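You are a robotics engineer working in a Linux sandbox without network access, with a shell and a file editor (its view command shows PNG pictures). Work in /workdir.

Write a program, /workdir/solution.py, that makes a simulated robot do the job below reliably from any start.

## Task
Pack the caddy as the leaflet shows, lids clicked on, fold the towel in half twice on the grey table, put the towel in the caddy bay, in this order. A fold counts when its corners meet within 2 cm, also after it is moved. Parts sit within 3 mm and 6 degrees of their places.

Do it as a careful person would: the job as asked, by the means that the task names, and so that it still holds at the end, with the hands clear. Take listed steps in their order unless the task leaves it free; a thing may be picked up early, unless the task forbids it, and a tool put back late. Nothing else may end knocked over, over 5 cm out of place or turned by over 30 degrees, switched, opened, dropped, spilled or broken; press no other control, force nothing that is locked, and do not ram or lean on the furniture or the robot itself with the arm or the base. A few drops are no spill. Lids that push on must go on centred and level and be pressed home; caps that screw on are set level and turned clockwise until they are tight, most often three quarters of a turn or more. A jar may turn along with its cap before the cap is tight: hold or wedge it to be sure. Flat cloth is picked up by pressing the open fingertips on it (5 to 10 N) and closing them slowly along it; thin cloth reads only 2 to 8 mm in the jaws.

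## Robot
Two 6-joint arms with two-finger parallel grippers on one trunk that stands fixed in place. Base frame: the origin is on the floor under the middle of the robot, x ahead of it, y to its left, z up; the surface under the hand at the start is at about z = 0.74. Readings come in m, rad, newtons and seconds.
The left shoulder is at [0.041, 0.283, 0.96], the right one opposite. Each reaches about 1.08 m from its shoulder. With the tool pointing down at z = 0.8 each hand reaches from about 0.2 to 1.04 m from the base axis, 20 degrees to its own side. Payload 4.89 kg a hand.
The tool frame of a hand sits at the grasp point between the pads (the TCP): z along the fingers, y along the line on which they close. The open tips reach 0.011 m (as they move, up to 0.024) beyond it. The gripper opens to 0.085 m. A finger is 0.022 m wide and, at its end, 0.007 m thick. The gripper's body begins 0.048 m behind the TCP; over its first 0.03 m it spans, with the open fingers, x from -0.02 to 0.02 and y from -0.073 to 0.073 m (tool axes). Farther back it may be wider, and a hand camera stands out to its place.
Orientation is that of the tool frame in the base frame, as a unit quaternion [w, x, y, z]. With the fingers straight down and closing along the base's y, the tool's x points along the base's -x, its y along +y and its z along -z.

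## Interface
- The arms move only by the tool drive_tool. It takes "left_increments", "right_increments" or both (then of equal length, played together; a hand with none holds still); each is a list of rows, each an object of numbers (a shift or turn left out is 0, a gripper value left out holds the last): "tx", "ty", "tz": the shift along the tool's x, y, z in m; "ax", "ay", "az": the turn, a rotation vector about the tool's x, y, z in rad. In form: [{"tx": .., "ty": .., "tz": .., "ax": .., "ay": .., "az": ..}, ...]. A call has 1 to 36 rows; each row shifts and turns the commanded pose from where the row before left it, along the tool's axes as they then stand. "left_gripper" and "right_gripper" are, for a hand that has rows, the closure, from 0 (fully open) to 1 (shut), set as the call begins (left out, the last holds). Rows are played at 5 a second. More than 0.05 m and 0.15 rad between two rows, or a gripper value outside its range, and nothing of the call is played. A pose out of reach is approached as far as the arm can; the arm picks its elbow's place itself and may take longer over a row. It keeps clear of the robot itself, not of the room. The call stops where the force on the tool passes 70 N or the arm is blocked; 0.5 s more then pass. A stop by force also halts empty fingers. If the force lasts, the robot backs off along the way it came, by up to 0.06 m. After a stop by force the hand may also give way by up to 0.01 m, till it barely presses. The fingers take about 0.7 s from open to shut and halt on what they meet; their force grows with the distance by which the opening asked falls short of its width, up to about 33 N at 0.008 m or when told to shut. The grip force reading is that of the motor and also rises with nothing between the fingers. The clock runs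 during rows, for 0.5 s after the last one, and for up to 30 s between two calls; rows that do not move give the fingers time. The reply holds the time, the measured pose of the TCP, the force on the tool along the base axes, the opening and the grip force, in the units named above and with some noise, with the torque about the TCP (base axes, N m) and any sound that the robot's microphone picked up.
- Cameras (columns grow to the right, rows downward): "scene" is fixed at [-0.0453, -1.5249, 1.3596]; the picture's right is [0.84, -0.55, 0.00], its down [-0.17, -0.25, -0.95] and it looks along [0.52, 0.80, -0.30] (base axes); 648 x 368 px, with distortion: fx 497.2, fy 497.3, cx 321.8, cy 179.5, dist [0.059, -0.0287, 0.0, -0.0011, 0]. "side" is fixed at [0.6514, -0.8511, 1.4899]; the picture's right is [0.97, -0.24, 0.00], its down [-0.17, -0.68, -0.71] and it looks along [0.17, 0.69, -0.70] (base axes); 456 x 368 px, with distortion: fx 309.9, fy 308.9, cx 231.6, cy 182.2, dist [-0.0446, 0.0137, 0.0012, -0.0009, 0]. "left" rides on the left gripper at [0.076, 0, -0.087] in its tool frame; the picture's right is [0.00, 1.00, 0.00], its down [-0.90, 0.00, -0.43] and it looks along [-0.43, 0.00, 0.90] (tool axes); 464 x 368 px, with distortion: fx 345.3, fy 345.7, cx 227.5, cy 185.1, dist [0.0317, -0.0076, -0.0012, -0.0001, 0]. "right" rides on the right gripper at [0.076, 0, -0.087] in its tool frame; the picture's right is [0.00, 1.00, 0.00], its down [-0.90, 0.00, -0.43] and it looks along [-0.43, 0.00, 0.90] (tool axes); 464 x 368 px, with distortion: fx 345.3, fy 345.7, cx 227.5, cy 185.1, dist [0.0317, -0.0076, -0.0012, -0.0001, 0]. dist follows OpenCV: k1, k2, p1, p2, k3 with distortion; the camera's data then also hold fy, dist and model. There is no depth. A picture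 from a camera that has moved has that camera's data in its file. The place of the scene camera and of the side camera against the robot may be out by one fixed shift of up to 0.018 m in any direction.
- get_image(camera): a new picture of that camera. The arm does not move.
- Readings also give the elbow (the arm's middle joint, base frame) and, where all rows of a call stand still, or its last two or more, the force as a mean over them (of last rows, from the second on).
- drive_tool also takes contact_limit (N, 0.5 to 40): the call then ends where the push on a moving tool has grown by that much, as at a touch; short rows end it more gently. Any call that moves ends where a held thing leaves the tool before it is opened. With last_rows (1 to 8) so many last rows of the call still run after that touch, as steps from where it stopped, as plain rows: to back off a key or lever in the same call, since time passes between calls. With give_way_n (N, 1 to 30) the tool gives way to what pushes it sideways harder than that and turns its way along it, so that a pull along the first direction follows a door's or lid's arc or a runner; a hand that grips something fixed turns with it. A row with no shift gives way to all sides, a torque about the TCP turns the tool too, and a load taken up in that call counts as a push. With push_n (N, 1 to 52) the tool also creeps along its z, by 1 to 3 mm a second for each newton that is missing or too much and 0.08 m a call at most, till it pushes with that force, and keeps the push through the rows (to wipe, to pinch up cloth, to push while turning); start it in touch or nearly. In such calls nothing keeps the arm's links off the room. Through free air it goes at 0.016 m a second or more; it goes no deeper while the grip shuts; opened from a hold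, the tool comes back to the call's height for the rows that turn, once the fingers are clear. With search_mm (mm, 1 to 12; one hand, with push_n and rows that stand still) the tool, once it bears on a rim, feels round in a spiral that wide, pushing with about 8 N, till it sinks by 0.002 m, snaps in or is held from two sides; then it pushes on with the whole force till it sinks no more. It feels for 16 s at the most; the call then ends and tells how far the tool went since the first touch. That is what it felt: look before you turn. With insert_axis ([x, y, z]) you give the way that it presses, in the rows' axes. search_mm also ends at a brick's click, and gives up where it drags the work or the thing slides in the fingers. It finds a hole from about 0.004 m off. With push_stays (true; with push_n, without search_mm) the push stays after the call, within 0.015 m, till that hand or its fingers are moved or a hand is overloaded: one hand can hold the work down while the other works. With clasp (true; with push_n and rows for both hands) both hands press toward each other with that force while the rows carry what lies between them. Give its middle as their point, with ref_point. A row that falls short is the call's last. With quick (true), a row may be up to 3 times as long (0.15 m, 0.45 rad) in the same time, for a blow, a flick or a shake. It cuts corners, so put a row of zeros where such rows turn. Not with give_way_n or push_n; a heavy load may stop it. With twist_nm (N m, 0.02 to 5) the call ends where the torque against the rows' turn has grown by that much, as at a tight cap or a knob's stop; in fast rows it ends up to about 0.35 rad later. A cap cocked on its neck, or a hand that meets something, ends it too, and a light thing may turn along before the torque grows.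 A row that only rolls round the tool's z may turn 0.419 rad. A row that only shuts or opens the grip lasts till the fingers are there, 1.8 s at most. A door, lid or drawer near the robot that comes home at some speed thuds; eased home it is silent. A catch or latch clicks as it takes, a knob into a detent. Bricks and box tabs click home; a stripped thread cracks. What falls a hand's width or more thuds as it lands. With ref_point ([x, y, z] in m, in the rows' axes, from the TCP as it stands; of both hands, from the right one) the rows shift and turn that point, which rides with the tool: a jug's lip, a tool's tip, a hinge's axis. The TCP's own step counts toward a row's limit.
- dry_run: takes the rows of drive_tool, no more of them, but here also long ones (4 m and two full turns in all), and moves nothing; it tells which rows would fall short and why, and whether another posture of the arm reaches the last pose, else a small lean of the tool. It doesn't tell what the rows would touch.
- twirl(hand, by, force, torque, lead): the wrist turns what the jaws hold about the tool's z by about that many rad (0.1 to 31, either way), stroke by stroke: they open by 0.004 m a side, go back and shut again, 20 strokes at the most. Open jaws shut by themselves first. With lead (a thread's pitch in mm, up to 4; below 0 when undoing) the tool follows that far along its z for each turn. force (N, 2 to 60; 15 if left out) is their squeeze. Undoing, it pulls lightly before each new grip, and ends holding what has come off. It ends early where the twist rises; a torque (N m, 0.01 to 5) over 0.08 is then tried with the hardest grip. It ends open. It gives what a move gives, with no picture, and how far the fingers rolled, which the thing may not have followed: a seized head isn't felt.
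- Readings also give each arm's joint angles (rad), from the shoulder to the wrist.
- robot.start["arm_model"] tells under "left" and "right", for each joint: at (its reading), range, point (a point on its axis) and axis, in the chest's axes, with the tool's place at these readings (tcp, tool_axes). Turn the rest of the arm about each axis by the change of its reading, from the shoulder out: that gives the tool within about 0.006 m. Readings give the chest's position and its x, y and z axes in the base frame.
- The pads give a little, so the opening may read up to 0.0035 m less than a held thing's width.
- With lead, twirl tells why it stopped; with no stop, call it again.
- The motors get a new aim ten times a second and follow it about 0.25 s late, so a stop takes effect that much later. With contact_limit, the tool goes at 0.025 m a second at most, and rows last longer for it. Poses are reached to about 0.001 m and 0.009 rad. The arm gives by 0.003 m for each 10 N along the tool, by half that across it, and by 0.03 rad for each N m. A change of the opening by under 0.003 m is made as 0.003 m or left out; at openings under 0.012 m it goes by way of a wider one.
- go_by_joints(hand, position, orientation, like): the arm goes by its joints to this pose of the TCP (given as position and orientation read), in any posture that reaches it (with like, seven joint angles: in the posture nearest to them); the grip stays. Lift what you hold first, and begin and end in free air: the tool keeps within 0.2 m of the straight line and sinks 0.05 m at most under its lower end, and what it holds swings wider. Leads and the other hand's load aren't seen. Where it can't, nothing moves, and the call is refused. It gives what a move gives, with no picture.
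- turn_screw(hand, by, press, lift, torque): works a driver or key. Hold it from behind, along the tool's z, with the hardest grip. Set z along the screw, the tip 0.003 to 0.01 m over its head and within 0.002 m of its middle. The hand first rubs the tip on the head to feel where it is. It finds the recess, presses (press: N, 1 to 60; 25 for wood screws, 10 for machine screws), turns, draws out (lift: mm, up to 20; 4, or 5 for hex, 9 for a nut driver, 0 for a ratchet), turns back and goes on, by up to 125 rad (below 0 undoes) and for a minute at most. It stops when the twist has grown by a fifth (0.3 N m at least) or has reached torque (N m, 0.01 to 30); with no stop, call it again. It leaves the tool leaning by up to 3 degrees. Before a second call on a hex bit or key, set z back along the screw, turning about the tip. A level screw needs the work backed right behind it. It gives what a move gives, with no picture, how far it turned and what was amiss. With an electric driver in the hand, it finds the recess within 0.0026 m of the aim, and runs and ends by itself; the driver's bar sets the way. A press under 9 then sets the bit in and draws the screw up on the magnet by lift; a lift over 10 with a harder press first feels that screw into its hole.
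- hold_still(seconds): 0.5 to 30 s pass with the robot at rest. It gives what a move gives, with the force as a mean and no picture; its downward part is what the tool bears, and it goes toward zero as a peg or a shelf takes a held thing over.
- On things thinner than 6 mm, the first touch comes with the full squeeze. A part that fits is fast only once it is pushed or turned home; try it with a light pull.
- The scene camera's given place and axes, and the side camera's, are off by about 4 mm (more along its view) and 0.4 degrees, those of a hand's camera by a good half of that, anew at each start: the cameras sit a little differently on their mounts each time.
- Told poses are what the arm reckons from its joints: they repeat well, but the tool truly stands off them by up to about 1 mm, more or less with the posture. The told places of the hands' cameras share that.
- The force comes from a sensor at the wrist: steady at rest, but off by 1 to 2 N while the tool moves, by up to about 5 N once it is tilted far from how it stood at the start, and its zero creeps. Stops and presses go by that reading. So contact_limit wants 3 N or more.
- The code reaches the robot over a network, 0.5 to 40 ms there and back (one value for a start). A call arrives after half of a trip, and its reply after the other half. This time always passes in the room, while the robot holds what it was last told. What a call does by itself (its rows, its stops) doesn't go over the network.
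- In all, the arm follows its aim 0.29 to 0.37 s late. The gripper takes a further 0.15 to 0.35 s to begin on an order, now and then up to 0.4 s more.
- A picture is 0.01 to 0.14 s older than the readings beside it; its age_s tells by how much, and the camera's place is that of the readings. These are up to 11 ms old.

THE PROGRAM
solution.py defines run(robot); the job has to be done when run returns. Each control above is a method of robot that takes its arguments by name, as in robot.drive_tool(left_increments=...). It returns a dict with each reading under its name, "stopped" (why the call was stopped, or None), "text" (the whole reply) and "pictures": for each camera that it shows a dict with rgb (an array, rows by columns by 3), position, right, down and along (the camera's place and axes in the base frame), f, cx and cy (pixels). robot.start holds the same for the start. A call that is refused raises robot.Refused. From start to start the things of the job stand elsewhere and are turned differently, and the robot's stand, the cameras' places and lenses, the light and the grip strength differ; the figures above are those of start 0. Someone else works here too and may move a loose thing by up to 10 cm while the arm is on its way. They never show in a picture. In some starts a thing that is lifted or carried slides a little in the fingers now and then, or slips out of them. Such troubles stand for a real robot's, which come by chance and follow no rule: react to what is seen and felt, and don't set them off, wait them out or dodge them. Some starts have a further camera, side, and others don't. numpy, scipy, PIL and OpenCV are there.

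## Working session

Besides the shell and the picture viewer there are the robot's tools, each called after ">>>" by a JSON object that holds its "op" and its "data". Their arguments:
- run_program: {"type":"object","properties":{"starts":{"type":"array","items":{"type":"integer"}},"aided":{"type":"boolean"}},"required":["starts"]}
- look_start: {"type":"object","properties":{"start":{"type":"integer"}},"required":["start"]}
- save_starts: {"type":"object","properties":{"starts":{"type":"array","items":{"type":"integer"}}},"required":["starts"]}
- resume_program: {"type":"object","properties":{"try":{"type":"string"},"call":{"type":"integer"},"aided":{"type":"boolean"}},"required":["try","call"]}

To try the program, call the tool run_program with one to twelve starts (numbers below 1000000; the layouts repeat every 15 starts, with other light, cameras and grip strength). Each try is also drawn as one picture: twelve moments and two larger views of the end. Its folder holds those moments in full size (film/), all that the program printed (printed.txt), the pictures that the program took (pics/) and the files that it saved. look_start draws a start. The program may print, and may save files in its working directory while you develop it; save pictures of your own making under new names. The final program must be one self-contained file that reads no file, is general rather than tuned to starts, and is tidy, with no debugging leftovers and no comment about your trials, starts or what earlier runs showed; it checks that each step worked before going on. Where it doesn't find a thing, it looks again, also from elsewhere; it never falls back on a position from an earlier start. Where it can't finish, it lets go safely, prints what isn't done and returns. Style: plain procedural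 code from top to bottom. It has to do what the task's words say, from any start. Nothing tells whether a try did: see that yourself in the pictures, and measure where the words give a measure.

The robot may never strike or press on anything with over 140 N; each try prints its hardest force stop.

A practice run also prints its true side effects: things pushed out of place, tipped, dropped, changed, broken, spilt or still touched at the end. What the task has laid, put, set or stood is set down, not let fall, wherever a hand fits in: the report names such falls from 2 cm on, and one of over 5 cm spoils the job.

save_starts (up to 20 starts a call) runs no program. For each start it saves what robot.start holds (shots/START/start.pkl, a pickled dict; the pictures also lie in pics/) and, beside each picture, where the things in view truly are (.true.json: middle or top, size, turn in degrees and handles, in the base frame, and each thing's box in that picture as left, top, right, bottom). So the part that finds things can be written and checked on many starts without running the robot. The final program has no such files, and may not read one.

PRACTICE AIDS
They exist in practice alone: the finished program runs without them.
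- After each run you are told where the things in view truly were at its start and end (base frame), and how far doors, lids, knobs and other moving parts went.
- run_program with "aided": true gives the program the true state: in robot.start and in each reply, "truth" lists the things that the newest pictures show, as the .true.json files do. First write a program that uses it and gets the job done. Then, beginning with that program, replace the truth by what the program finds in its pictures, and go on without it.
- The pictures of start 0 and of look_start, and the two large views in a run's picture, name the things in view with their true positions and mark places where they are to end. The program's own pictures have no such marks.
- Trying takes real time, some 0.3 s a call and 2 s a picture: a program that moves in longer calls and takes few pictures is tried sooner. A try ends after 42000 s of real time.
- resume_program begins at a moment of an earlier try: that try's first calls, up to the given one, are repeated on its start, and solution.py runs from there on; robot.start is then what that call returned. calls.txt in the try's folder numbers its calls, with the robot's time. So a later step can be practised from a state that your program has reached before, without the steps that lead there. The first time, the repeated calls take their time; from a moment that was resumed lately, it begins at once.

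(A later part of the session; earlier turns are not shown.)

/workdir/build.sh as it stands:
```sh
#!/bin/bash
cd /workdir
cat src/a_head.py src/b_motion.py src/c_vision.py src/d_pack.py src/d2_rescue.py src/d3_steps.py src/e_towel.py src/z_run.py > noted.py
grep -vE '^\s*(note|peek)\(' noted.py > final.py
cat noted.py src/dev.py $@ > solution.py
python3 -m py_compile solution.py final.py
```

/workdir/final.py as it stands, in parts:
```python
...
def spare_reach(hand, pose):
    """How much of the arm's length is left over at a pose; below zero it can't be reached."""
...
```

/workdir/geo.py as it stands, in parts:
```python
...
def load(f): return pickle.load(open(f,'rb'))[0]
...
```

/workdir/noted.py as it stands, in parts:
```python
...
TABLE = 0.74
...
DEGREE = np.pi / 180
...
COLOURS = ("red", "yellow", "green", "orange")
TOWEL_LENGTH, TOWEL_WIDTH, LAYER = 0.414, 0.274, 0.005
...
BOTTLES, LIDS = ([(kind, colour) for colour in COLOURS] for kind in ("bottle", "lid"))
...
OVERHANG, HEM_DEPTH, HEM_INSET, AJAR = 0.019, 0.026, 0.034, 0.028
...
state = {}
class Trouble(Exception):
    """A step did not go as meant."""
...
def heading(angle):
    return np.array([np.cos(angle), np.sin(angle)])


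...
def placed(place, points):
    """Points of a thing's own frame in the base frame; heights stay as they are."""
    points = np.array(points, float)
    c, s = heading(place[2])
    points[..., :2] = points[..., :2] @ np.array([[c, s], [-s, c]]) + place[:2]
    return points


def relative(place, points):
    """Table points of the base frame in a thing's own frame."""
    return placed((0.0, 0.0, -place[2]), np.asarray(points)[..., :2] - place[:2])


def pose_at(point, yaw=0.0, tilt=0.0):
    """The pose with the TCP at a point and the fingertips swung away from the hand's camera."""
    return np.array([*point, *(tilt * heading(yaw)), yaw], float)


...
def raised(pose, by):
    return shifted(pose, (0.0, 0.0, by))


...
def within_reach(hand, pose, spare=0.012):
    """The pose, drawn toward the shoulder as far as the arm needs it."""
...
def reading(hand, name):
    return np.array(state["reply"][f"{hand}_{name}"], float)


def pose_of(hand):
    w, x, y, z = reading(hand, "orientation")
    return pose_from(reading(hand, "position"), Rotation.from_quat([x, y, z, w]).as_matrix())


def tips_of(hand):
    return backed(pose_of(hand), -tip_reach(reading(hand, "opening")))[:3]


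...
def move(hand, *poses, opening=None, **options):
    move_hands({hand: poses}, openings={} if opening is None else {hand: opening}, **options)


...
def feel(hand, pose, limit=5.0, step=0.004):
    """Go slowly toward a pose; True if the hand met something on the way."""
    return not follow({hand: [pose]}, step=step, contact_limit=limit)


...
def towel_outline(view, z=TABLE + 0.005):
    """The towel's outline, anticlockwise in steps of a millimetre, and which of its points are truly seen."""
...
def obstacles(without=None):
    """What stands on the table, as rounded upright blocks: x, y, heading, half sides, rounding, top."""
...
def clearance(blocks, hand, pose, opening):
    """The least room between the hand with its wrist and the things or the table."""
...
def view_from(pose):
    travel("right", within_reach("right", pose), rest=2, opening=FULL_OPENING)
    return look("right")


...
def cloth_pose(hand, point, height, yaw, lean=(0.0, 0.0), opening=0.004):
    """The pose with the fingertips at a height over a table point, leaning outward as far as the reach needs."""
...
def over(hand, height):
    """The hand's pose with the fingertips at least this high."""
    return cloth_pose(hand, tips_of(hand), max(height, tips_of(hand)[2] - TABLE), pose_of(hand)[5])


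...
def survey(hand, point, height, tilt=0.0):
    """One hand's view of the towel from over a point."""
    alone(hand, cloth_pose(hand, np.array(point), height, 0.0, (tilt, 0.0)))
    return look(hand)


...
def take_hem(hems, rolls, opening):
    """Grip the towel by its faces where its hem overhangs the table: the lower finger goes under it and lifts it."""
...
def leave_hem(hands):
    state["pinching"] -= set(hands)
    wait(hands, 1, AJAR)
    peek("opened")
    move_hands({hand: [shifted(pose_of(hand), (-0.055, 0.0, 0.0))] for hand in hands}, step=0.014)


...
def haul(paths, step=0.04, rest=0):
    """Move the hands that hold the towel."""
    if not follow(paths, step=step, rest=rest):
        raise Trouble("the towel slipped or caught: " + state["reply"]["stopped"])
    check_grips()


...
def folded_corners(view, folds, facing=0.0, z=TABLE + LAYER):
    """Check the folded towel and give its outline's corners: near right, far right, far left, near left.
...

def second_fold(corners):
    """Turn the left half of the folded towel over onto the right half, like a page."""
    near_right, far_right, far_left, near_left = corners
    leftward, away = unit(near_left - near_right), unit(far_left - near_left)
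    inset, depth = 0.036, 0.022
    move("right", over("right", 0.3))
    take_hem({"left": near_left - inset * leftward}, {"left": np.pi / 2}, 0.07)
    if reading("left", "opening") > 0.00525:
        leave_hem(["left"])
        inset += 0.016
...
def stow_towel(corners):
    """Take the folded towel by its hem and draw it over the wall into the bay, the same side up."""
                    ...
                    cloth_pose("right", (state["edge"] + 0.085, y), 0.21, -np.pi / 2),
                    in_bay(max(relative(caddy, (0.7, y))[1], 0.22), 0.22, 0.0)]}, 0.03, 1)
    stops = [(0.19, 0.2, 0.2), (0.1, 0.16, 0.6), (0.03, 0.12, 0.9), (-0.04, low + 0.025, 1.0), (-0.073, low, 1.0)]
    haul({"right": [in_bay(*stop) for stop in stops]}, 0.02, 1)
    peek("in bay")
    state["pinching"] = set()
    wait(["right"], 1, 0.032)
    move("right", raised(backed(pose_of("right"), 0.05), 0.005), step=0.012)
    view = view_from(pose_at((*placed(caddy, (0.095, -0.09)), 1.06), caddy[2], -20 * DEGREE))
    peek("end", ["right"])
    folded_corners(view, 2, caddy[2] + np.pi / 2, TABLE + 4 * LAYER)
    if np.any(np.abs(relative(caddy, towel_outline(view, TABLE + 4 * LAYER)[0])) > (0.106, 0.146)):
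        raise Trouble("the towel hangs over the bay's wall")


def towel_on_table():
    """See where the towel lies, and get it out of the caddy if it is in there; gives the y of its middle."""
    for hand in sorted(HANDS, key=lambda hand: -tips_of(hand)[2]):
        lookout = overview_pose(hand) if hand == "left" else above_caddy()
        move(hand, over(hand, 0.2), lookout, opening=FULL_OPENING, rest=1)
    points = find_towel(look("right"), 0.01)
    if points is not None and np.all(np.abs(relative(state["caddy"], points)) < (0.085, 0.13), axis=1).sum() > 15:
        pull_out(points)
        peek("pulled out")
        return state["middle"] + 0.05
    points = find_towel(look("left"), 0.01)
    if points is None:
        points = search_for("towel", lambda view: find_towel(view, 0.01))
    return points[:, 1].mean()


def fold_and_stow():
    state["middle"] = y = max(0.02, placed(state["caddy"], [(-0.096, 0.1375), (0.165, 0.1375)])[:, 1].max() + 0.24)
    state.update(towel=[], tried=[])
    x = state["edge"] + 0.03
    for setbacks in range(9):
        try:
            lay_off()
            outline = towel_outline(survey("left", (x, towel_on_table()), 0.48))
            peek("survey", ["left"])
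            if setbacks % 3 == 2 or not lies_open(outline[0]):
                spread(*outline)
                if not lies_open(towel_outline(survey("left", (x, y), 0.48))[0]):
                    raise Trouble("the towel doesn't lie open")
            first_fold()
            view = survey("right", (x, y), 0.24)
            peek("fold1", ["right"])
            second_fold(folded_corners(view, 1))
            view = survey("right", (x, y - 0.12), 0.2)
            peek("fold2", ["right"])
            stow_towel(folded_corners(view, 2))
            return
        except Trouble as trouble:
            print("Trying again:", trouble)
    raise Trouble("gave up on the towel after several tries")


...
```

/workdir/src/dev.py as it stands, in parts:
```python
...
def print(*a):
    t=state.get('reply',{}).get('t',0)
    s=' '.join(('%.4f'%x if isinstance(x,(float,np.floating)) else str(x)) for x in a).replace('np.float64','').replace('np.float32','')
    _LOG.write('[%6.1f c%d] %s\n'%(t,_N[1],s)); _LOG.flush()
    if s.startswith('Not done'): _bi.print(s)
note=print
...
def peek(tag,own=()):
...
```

```bash
cd /workdir && grep -n "def travel" -A26 src/*.py | cut -d- -f3- ; cp src/e_towel.py e_towel_033.py; python3 - <<'E'
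p='src/e_towel.py'; s=open(p).read()
s=s.replace('''def second_fold(corners):
''','''def uncurl(corners):
    """Bend the corner that is to end on top against its droop, so that it lies flat once it is turned over."""
    hem = corners[3] - (0.011, 0.01)
    move("right", over("right", 0.3))
    with suppress(Trouble):
        take_hem({"left": hem}, {"left": np.pi / 2}, 0.07)
        level = pose_of("left")
        bent = cloth_pose("left", hem + (HEM_DEPTH + 0.006, 0.0), 0.012, np.pi / 2, (-5 * DEGREE, 0.0))
        for pose in (bent, level):
            haul({"left": [pose]}, 0.02, 1)
    leave_hem(["left"])


def second_fold(corners):
''')
old=s[s.index('    view = view_from(pose_at((*placed(caddy, (0.095, -0.09))'):s.index('def towel_on_table')]
new='''

def corners_in_bay():
    """Check that the towel lies folded within the bay, and give its outline's corners."""
    caddy, z = state["caddy"], TABLE + 4 * LAYER
    view = view_from(pose_at((*placed(caddy, (0.095, -0.09)), 1.06), caddy[2], -20 * DEGREE))
    peek("end", ["right"])
    corners = folded_corners(view, 2, caddy[2] + np.pi / 2, z)
    if np.any(np.abs(relative(caddy, towel_outline(view, z)[0])) > (0.106, 0.146)):
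        raise Trouble("the towel hangs over the bay's wall")
    return corners


def press_together(corners, cover):
    """Press the towel's four corners onto each other, with the shut fingers so far in from its edges."""
    yaw = state["caddy"][2]
    spot = placed((*corners[0], yaw), (0.0105 - cover, cover - 0.007))
    high, near, low = (cloth_pose("right", spot, height, yaw, 15 * DEGREE * heading(yaw), 0.0)
                       for height in (0.2, 0.06, 0.008))
    note("press room", [clearance(obstacles(), "right", pose, 0.0) for pose in (near, raised(low, 0.01))])
    if min(clearance(obstacles(), "right", pose, 0.0) for pose in (near, raised(low, 0.01))) > 0.002:
        move("right", high, near, opening=0.0, rest=2)
        feel("right", low, 15.0)
        note("pressed", tips_of("right")[2] - TABLE, reading("right", "force"))
        move("right", near, high, step=0.02)


'''
s=s.replace(old,new)
old=s[s.index('            view = survey("right", (x, y), 0.24)'):s.index('            return\n        except')]
new='''            uncurl(folded_corners(survey("right", (x, y), 0.24), 1))
            second_fold(folded_corners(survey("right", (x, y), 0.24), 1))
            stow_towel(folded_corners(survey("right", (x, y - 0.12), 0.2), 2))
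            for cover in (0.0085, 0.005):
                press_together(corners_in_bay(), cover)
            corners_in_bay()
'''
s=s.replace(old,new)
open(p,'w').write(s)
E
diff e_towel_033.py src/e_towel.py; ./build.sh; python3 lint.py
cat > t_bp2.py <<'E'
import pickle,numpy as np
exec(open('/workdir/noted.py').read()); np.set_printoptions(precision=4,suppress=True)
st,lie=pickle.load(open('/tmp/l152.pkl','rb')); state.update(st); state['order']=list(COLOURS); state['stowed']=set(BOTTLES+LIDS); state['racked']=[]; state['filled']=[-.068,0,.068]; state['towel']=[]; state['loose']={}
print(state['caddy'])
for cad in (state['caddy'],np.array([.74,-.31,0.0]),np.array([.714,-.498,0.02]),np.array([.73,-.371,-.11]),np.array([.72,-.371,.12])):
 state['caddy']=caddy=cad; yaw=cad[2]
 for u,v in ((.055,-.105),(.062,-.11),(.07,-.105),(.075,-.118)):
  for cover in (.0085,.005):
    spot=placed((*placed(caddy,(u,v)),yaw),(0.0105-cover,cover-0.007))
    high, near, low = (cloth_pose("right", spot, height, yaw, 15 * DEGREE * heading(yaw), 0.0) for height in (0.2, 0.06, 0.008))
    view=within_reach('right',pose_at((*placed(caddy, (0.095, -0.09)), 1.06), caddy[2], -20 * DEGREE))
    c=lambda a,b,o: round(1000*min(clearance(obstacles(),'right',a+(b-a)*t,o) for t in np.linspace(0,1,15)),1)
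    print(np.round(cad,2),u,v,cover,'view-high',c(view,high,.085),'high-near',c(high,near,.085),c(high,near,0.),'near-low',c(near,low,0.),c(near,raised(low,.01),0.),'lean',np.degrees(low[3:5]).round())
E
python3 t_bp2.py
```

```text
src/d_pack.py:120:def travel(hand, goal, height=0.96, **options):
    """Take an empty hand to a pose by way of a height at which it clears everything."""
    here = pose_of(hand)
    ways = [within_reach(hand, at_height(pose, height)) for pose in (here, goal) if pose[2] < height - 0.005]
    move(hand, *ways, goal, **options)


def overview_pose(hand):
    return pose_at((0.62, 0.30, 1.2), -35 * DEGREE, 5 * DEGREE) if hand == "left" else pose_at((0.7, -0.4, 1.2))


# ---------------------------------------------------------------- taking stock

def lookouts():
    """Poses from which the right hand's camera sees the table, part by part."""
    return [pose_at((x, y, z), yaw * DEGREE, tilt * DEGREE) for x, y, z, yaw, tilt in (
        (0.70, -0.45, 1.2, 0, 0), (0.74, -0.16, 1.18, 0, 10), (0.72, -0.66, 1.18, 0, 5), (0.84, -0.3, 1.1, 20, 10),
        (0.66, -0.08, 1.15, 35, 10), (0.92, -0.45, 1.05, -90, 0), (0.92, -0.45, 1.05, 90, 0),
        (0.6, -0.35, 1.25, 0, -10))]


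def view_from(pose):
    travel("right", within_reach("right", pose), rest=2, opening=FULL_OPENING)
    return look("right")


def search_for(name, finder, first=()):
367a368,380
> def uncurl(corners):
>     """Bend the corner that is to end on top against its droop, so that it lies flat once it is turned over."""
>     hem = corners[3] - (0.011, 0.01)
>     move("right", over("right", 0.3))
>     with suppress(Trouble):
>         take_hem({"left": hem}, {"left": np.pi / 2}, 0.07)
>         level = pose_of("left")
>         bent = cloth_pose("left", hem + (HEM_DEPTH + 0.006, 0.0), 0.012, np.pi / 2, (-5 * DEGREE, 0.0))
>         for pose in (bent, level):
>             haul({"left": [pose]}, 0.02, 1)
>     leave_hem(["left"])
> 
> 
430a444,448
> 
> 
> def corners_in_bay():
>     """Check that the towel lies folded within the bay, and give its outline's corners."""
>     caddy, z = state["caddy"], TABLE + 4 * LAYER
433,434c451,452
<     folded_corners(view, 2, caddy[2] + np.pi / 2, TABLE + 4 * LAYER)
<     if np.any(np.abs(relative(caddy, towel_outline(view, TABLE + 4 * LAYER)[0])) > (0.106, 0.146)):
---
>     corners = folded_corners(view, 2, caddy[2] + np.pi / 2, z)
>     if np.any(np.abs(relative(caddy, towel_outline(view, z)[0])) > (0.106, 0.146)):
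435a454,468
>     return corners
> 
> 
> def press_together(corners, cover):
>     """Press the towel's four corners onto each other, with the shut fingers so far in from its edges."""
>     yaw = state["caddy"][2]
>     spot = placed((*corners[0], yaw), (0.0105 - cover, cover - 0.007))
>     high, near, low = (cloth_pose("right", spot, height, yaw, 15 * DEGREE * heading(yaw), 0.0)
>                        for height in (0.2, 0.06, 0.008))
>     note("press room", [clearance(obstacles(), "right", pose, 0.0) for pose in (near, raised(low, 0.01))])
>     if min(clearance(obstacles(), "right", pose, 0.0) for pose in (near, raised(low, 0.01))) > 0.002:
>         move("right", high, near, opening=0.0, rest=2)
>         feel("right", low, 15.0)
>         note("pressed", tips_of("right")[2] - TABLE, reading("right", "force"))
>         move("right", near, high, step=0.02)
468,473c501,506
<             view = survey("right", (x, y), 0.24)
<             peek("fold1", ["right"])
<             second_fold(folded_corners(view, 1))
<             view = survey("right", (x, y - 0.12), 0.2)
<             peek("fold2", ["right"])
<             stow_towel(folded_corners(view, 2))
---
>             uncurl(folded_corners(survey("right", (x, y), 0.24), 1))
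>             second_fold(folded_corners(survey("right", (x, y), 0.24), 1))
>             stow_towel(folded_corners(survey("right", (x, y - 0.12), 0.2), 2))
>             for cover in (0.0085, 0.005):
>                 press_together(corners_in_bay(), cover)
>             corners_in_bay()
unused top ['run'] dups []
within_reach shadows {'inward'}
on_level shadows {'sight'}
towel_corners shadows {'spread'}
ledge shadows {'inward'}
overhanging_corners shadows {'outline'}
fold_and_stow shadows {'outline'}
blank [] long [] tail 'uble):\n                step()\n'
[ 0.7376 -0.4032 -0.0807]
[ 0.74 -0.4  -0.08] 0.055 -0.105 0.0085 view-high 70.2 high-near 32.3 25.4 near-low 7.5 9.4 lean [15. -1.]
[ 0.74 -0.4  -0.08] 0.055 -0.105 0.005 view-high 68.8 high-near 30.5 22.0 near-low 4.0 6.2 lean [15. -1.]
[ 0.74 -0.4  -0.08] 0.062 -0.11 0.0085 view-high 67.0 high-near 27.6 18.6 near-low 2.5 4.9 lean [15. -1.]
[ 0.74 -0.4  -0.08] 0.062 -0.11 0.005 view-high 65.9 high-near 24.8 15.2 near-low -1.0 1.9 lean [15. -1.]
[ 0.74 -0.4  -0.08] 0.07 -0.105 0.0085 view-high 61.0 high-near 21.5 10.9 near-low 7.5 9.4 lean [15. -1.]
[ 0.74 -0.4  -0.08] 0.07 -0.105 0.005 view-high 60.1 high-near 18.6 7.7 near-low 4.0 6.2 lean [15. -1.]
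[ 0.74 -0.4  -0.08] 0.075 -0.118 0.0085 view-high 60.6 high-near 16.5 6.4 near-low -5.5 -1.4 lean [15. -1.]
[ 0.74 -0.4  -0.08] 0.075 -0.118 0.005 view-high 57.9 high-near 13.5 3.5 near-low -9.0 -3.2 lean [15. -1.]
[ 0.74 -0.31  0.  ] 0.055 -0.105 0.0085 view-high 70.2 high-near 32.3 25.4 near-low 7.5 9.4 lean [15.  0.]
[ 0.74 -0.31  0.  ] 0.055 -0.105 0.005 view-high 68.8 high-near 30.5 22.0 near-low 4.0 6.2 lean [15.  0.]
[ 0.74 -0.31  0.  ] 0.062 -0.11 0.0085 view-high 67.0 high-near 27.6 18.6 near-low 2.5 4.9 lean [15.  0.]
[ 0.74 -0.31  0.  ] 0.062 -0.11 0.005 view-high 65.9 high-near 24.8 15.2 near-low -1.0 1.9 lean [15.  0.]
[ 0.74 -0.31  0.  ] 0.07 -0.105 0.0085 view-high 61.0 high-near 21.5 10.9 near-low 7.5 9.4 lean [15.  0.]
[ 0.74 -0.31  0.  ] 0.07 -0.105 0.005 view-high 60.1 high-near 18.6 7.7 near-low 4.0 6.2 lean [15.  0.]
[ 0.74 -0.31  0.  ] 0.075 -0.118 0.0085 view-high 60.6 high-near 16.5 6.4 near-low -5.5 -1.4 lean [15.  0.]
[ 0.74 -0.31  0.  ] 0.075 -0.118 0.005 view-high 57.9 high-near 13.5 3.5 near-low -9.0 -3.2 lean [15.  0.]
[ 0.71 -0.5   0.02] 0.055 -0.105 0.0085 view-high 70.2 high-near 32.3 25.4 near-low 7.5 9.4 lean [15.  0.]
[ 0.71 -0.5   0.02] 0.055 -0.105 0.005 view-high 68.8 high-near 30.5 22.0 near-low 4.0 6.2 lean [15.  0.]
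[ 0.71 -0.5   0.02] 0.062 -0.11 0.0085 view-high 67.0 high-near 27.6 18.6 near-low 2.5 4.9 lean [15.  0.]
[ 0.71 -0.5   0.02] 0.062 -0.11 0.005 view-high 65.9 high-near 24.8 15.2 near-low -1.0 1.9 lean [15.  0.]
[ 0.71 -0.5   0.02] 0.07 -0.105 0.0085 view-high 61.0 high-near 21.5 10.9 near-low 7.5 9.4 lean [15.  0.]
[ 0.71 -0.5   0.02] 0.07 -0.105 0.005 view-high 60.1 high-near 18.6 7.7 near-low 4.0 6.2 lean [15.  0.]
[ 0.71 -0.5   0.02] 0.075 -0.118 0.0085 view-high 60.6 high-near 16.5 6.4 near-low -5.5 -1.4 lean [15.  0.]
[ 0.71 -0.5   0.02] 0.075 -0.118 0.005 view-high 57.9 high-near 13.5 3.5 near-low -9.0 -3.2 lean [15.  0.]
[ 0.73 -0.37 -0.11] 0.055 -0.105 0.0085 view-high 70.2 high-near 32.3 25.4 near-low 7.5 9.4 lean [15. -2.]
[ 0.73 -0.37 -0.11] 0.055 -0.105 0.005 view-high 68.8 high-near 30.5 22.0 near-low 4.0 6.2 lean [15. -2.]
[ 0.73 -0.37 -0.11] 0.062 -0.11 0.0085 view-high 67.0 high-near 27.6 18.6 near-low 2.5 4.9 lean [15. -2.]
[ 0.73 -0.37 -0.11] 0.062 -0.11 0.005 view-high 65.9 high-near 24.8 15.2 near-low -1.0 1.9 lean [15. -2.]
[ 0.73 -0.37 -0.11] 0.07 -0.105 0.0085 view-high 61.0 high-near 21.5 10.9 near-low 7.5 9.4 lean [15. -2.]
[ 0.73 -0.37 -0.11] 0.07 -0.105 0.005 view-high 60.1 high-near 18.6 7.7 near-low 4.0 6.2 lean [15. -2.]
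[ 0.73 -0.37 -0.11] 0.075 -0.118 0.0085 view-high 60.6 high-near 16.5 6.4 near-low -5.5 -1.4 lean [15. -2.]
[ 0.73 -0.37 -0.11] 0.075 -0.118 0.005 view-high 57.9 high-near 13.5 3.5 near-low -9.0 -3.2 lean [15. -2.]
[ 0.72 -0.37  0.12] 0.055 -0.105 0.0085 view-high 70.2 high-near 32.3 25.4 near-low 7.5 9.4 lean [15.  2.]
[ 0.72 -0.37  0.12] 0.055 -0.105 0.005 view-high 68.8 high-near 30.5 22.0 near-low 4.0 6.2 lean [15.  2.]
[ 0.72 -0.37  0.12] 0.062 -0.11 0.0085 view-high 67.0 high-near 27.6 18.6 near-low 2.5 4.9 lean [15.  2.]
[ 0.72 -0.37  0.12] 0.062 -0.11 0.005 view-high 65.9 high-near 24.8 15.2 near-low -1.0 1.9 lean [15.  2.]
[ 0.72 -0.37  0.12] 0.07 -0.105 0.0085 view-high 61.0 high-near 21.5 10.9 near-low 7.5 9.4 lean [15.  2.]
[ 0.72 -0.37  0.12] 0.07 -0.105 0.005 view-high 60.1 high-near 18.6 7.7 near-low 4.0 6.2 lean [15.  2.]
[ 0.72 -0.37  0.12] 0.075 -0.118 0.0085 view-high 60.6 high-near 16.5 6.4 near-low -5.5 -1.4 lean [15.  2.]
[ 0.72 -0.37  0.12] 0.075 -0.118 0.005 view-high 57.9 high-near 13.5 3.5 near-low -9.0 -3.2 lean [15.  2.]
```

```bash
cd /workdir && python3 - <<'E'
p='src/e_towel.py'; s=open(p).read()
old=s[s.index('def press_together'):s.index('def towel_on_table')]
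new='''def press_together(corners, cover):
    """Press the towel's four corners onto each other with the shut fingers, clear of the bottles and the bay's wall."""
    caddy = state["caddy"]
    across, along = relative(caddy, corners[0]) + (0.0105 - cover, cover - 0.007)
    spot, lean = placed(caddy, (min(across, 0.077), max(along, -0.1085))), 15 * DEGREE * heading(caddy[2])
    high, near, low = (cloth_pose("right", spot, height, caddy[2], lean, 0.0) for height in (0.2, 0.06, 0.008))
    move("right", high, near, opening=0.0, rest=2)
    feel("right", low, 15.0)
    note("pressed", tips_of("right")[2] - TABLE, reading("right", "force"))
    move("right", near, high, step=0.02)


'''
s=s.replace(old,new); open(p,'w').write(s)
E
./build.sh; python3 lint.py
cat > t_bp3.py <<'E'
import pickle,numpy as np
exec(open('/workdir/final.py').read()); np.set_printoptions(precision=4,suppress=True)
st,lie=pickle.load(open('/tmp/l152.pkl','rb')); state.update(st); state['order']=list(COLOURS); state['stowed']=set(BOTTLES+LIDS); state['racked']=[]; state['filled']=[-.068,0,.068]; state['towel']=[]; state['loose']={}
P=[]
def move(hand,*poses,**k): P.extend(poses)
def feel(hand,pose,*a): P.append(pose)
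for cad in (np.array([.74,-.31,0.0]),np.array([.73,-.498,-.11]),np.array([.74,-.5,.12])):
 state['caddy']=caddy=cad
 for u,v in ((.055,-.105),(.078,-.12)):
  for cover in (.0085,.005):
    P.clear(); press_together(placed(caddy,[(u,v)]*4),cover)
    print(cad,u,v,cover,[round(1000*min(clearance(obstacles(),'right',a+(b-a)*t,0.0) for t in np.linspace(0,1,15)),1) for a,b in zip(P,P[1:])],[round(spare_reach('right',p),3) for p in P[:3]],np.degrees(P[0][3:5]).round())
E
python3 t_bp3.py; cp final.py solution.py; cp final.py final_046.py; cp -r src src_bak_046; md5sum solution.py; grep -nE "note\(|peek\(" solution.py; sed -n '/^def uncurl/,/^def second_fold/p;/^def corners_in_bay/,/^def towel_on_table/p;/^def fold_and_stow/,/^def stand_clear/p' solution.py
```

```text
unused top ['run'] dups []
within_reach shadows {'inward'}
on_level shadows {'sight'}
towel_corners shadows {'spread'}
ledge shadows {'inward'}
overhanging_corners shadows {'outline'}
fold_and_stow shadows {'outline'}
blank [] long [] tail 'uble):\n                step()\n'
[ 0.74 -0.31  0.  ] 0.055 -0.105 0.0085 [np.float64(25.4), np.float64(7.5), np.float64(7.5), np.float64(25.4)] [np.float64(0.22), np.float64(0.255), np.float64(0.259)] [15.  0.]
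[ 0.74 -0.31  0.  ] 0.055 -0.105 0.005 [np.float64(22.0), np.float64(4.0), np.float64(4.0), np.float64(22.0)] [np.float64(0.217), np.float64(0.251), np.float64(0.255)] [15.  0.]
[ 0.74 -0.31  0.  ] 0.078 -0.12 0.0085 [np.float64(6.4), np.float64(2.5), np.float64(2.5), np.float64(6.4)] [np.float64(0.201), np.float64(0.234), np.float64(0.238)] [15.  0.]
[ 0.74 -0.31  0.  ] 0.078 -0.12 0.005 [np.float64(6.4), np.float64(2.5), np.float64(2.5), np.float64(6.4)] [np.float64(0.201), np.float64(0.234), np.float64(0.238)] [15.  0.]
[ 0.73  -0.498 -0.11 ] 0.055 -0.105 0.0085 [np.float64(25.4), np.float64(7.5), np.float64(7.5), np.float64(25.4)] [np.float64(0.217), np.float64(0.252), np.float64(0.256)] [15. -2.]
[ 0.73  -0.498 -0.11 ] 0.055 -0.105 0.005 [np.float64(22.0), np.float64(4.0), np.float64(4.0), np.float64(22.0)] [np.float64(0.213), np.float64(0.247), np.float64(0.252)] [15. -2.]
[ 0.73  -0.498 -0.11 ] 0.078 -0.12 0.0085 [np.float64(6.4), np.float64(2.5), np.float64(2.5), np.float64(6.4)] [np.float64(0.198), np.float64(0.231), np.float64(0.235)] [15. -2.]
[ 0.73  -0.498 -0.11 ] 0.078 -0.12 0.005 [np.float64(6.4), np.float64(2.5), np.float64(2.5), np.float64(6.4)] [np.float64(0.198), np.float64(0.231), np.float64(0.235)] [15. -2.]
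[ 0.74 -0.5   0.12] 0.055 -0.105 0.0085 [np.float64(25.4), np.float64(7.5), np.float64(7.5), np.float64(25.4)] [np.float64(0.185), np.float64(0.218), np.float64(0.222)] [15.  2.]
[ 0.74 -0.5   0.12] 0.055 -0.105 0.005 [np.float64(22.0), np.float64(4.0), np.float64(4.0), np.float64(22.0)] [np.float64(0.18), np.float64(0.213), np.float64(0.217)] [15.  2.]
[ 0.74 -0.5   0.12] 0.078 -0.12 0.0085 [np.float64(6.4), np.float64(2.5), np.float64(2.5), np.float64(6.4)] [np.float64(0.165), np.float64(0.197), np.float64(0.201)] [15.  2.]
[ 0.74 -0.5   0.12] 0.078 -0.12 0.005 [np.float64(6.4), np.float64(2.5), np.float64(2.5), np.float64(6.4)] [np.float64(0.165), np.float64(0.197), np.float64(0.201)] [15.  2.]
68cb7becfc715385b6c7e2a02c44298c  solution.py
def uncurl(corners):
    """Bend the corner that is to end on top against its droop, so that it lies flat once it is turned over."""
    hem = corners[3] - (0.011, 0.01)
    move("right", over("right", 0.3))
    with suppress(Trouble):
        take_hem({"left": hem}, {"left": np.pi / 2}, 0.07)
        level = pose_of("left")
        bent = cloth_pose("left", hem + (HEM_DEPTH + 0.006, 0.0), 0.012, np.pi / 2, (-5 * DEGREE, 0.0))
        for pose in (bent, level):
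            haul({"left": [pose]}, 0.02, 1)
    leave_hem(["left"])


def second_fold(corners):
def corners_in_bay():
    """Check that the towel lies folded within the bay, and give its outline's corners."""
    caddy, z = state["caddy"], TABLE + 4 * LAYER
    view = view_from(pose_at((*placed(caddy, (0.095, -0.09)), 1.06), caddy[2], -20 * DEGREE))
    corners = folded_corners(view, 2, caddy[2] + np.pi / 2, z)
    if np.any(np.abs(relative(caddy, towel_outline(view, z)[0])) > (0.106, 0.146)):
        raise Trouble("the towel hangs over the bay's wall")
    return corners


def press_together(corners, cover):
    """Press the towel's four corners onto each other with the shut fingers, clear of the bottles and the bay's wall."""
    caddy = state["caddy"]
    across, along = relative(caddy, corners[0]) + (0.0105 - cover, cover - 0.007)
    spot, lean = placed(caddy, (min(across, 0.077), max(along, -0.1085))), 15 * DEGREE * heading(caddy[2])
    high, near, low = (cloth_pose("right", spot, height, caddy[2], lean, 0.0) for height in (0.2, 0.06, 0.008))
    move("right", high, near, opening=0.0, rest=2)
    feel("right", low, 15.0)
    move("right", near, high, step=0.02)


def towel_on_table():
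def fold_and_stow():
    state["middle"] = y = max(0.02, placed(state["caddy"], [(-0.096, 0.1375), (0.165, 0.1375)])[:, 1].max() + 0.24)
    state.update(towel=[], tried=[])
    x = state["edge"] + 0.03
    for setbacks in range(9):
        try:
            lay_off()
            outline = towel_outline(survey("left", (x, towel_on_table()), 0.48))
            if setbacks % 3 == 2 or not lies_open(outline[0]):
                spread(*outline)
                if not lies_open(towel_outline(survey("left", (x, y), 0.48))[0]):
                    raise Trouble("the towel doesn't lie open")
            first_fold()
            uncurl(folded_corners(survey("right", (x, y), 0.24), 1))
            second_fold(folded_corners(survey("right", (x, y), 0.24), 1))
            stow_towel(folded_corners(survey("right", (x, y - 0.12), 0.2), 2))
            for cover in (0.0085, 0.005):
                press_together(corners_in_bay(), cover)
            corners_in_bay()
            return
        except Trouble as trouble:
            print("Trying again:", trouble)
    raise Trouble("gave up on the towel after several tries")


# ---------------------------------------------------------------- the job

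def stand_clear():
```

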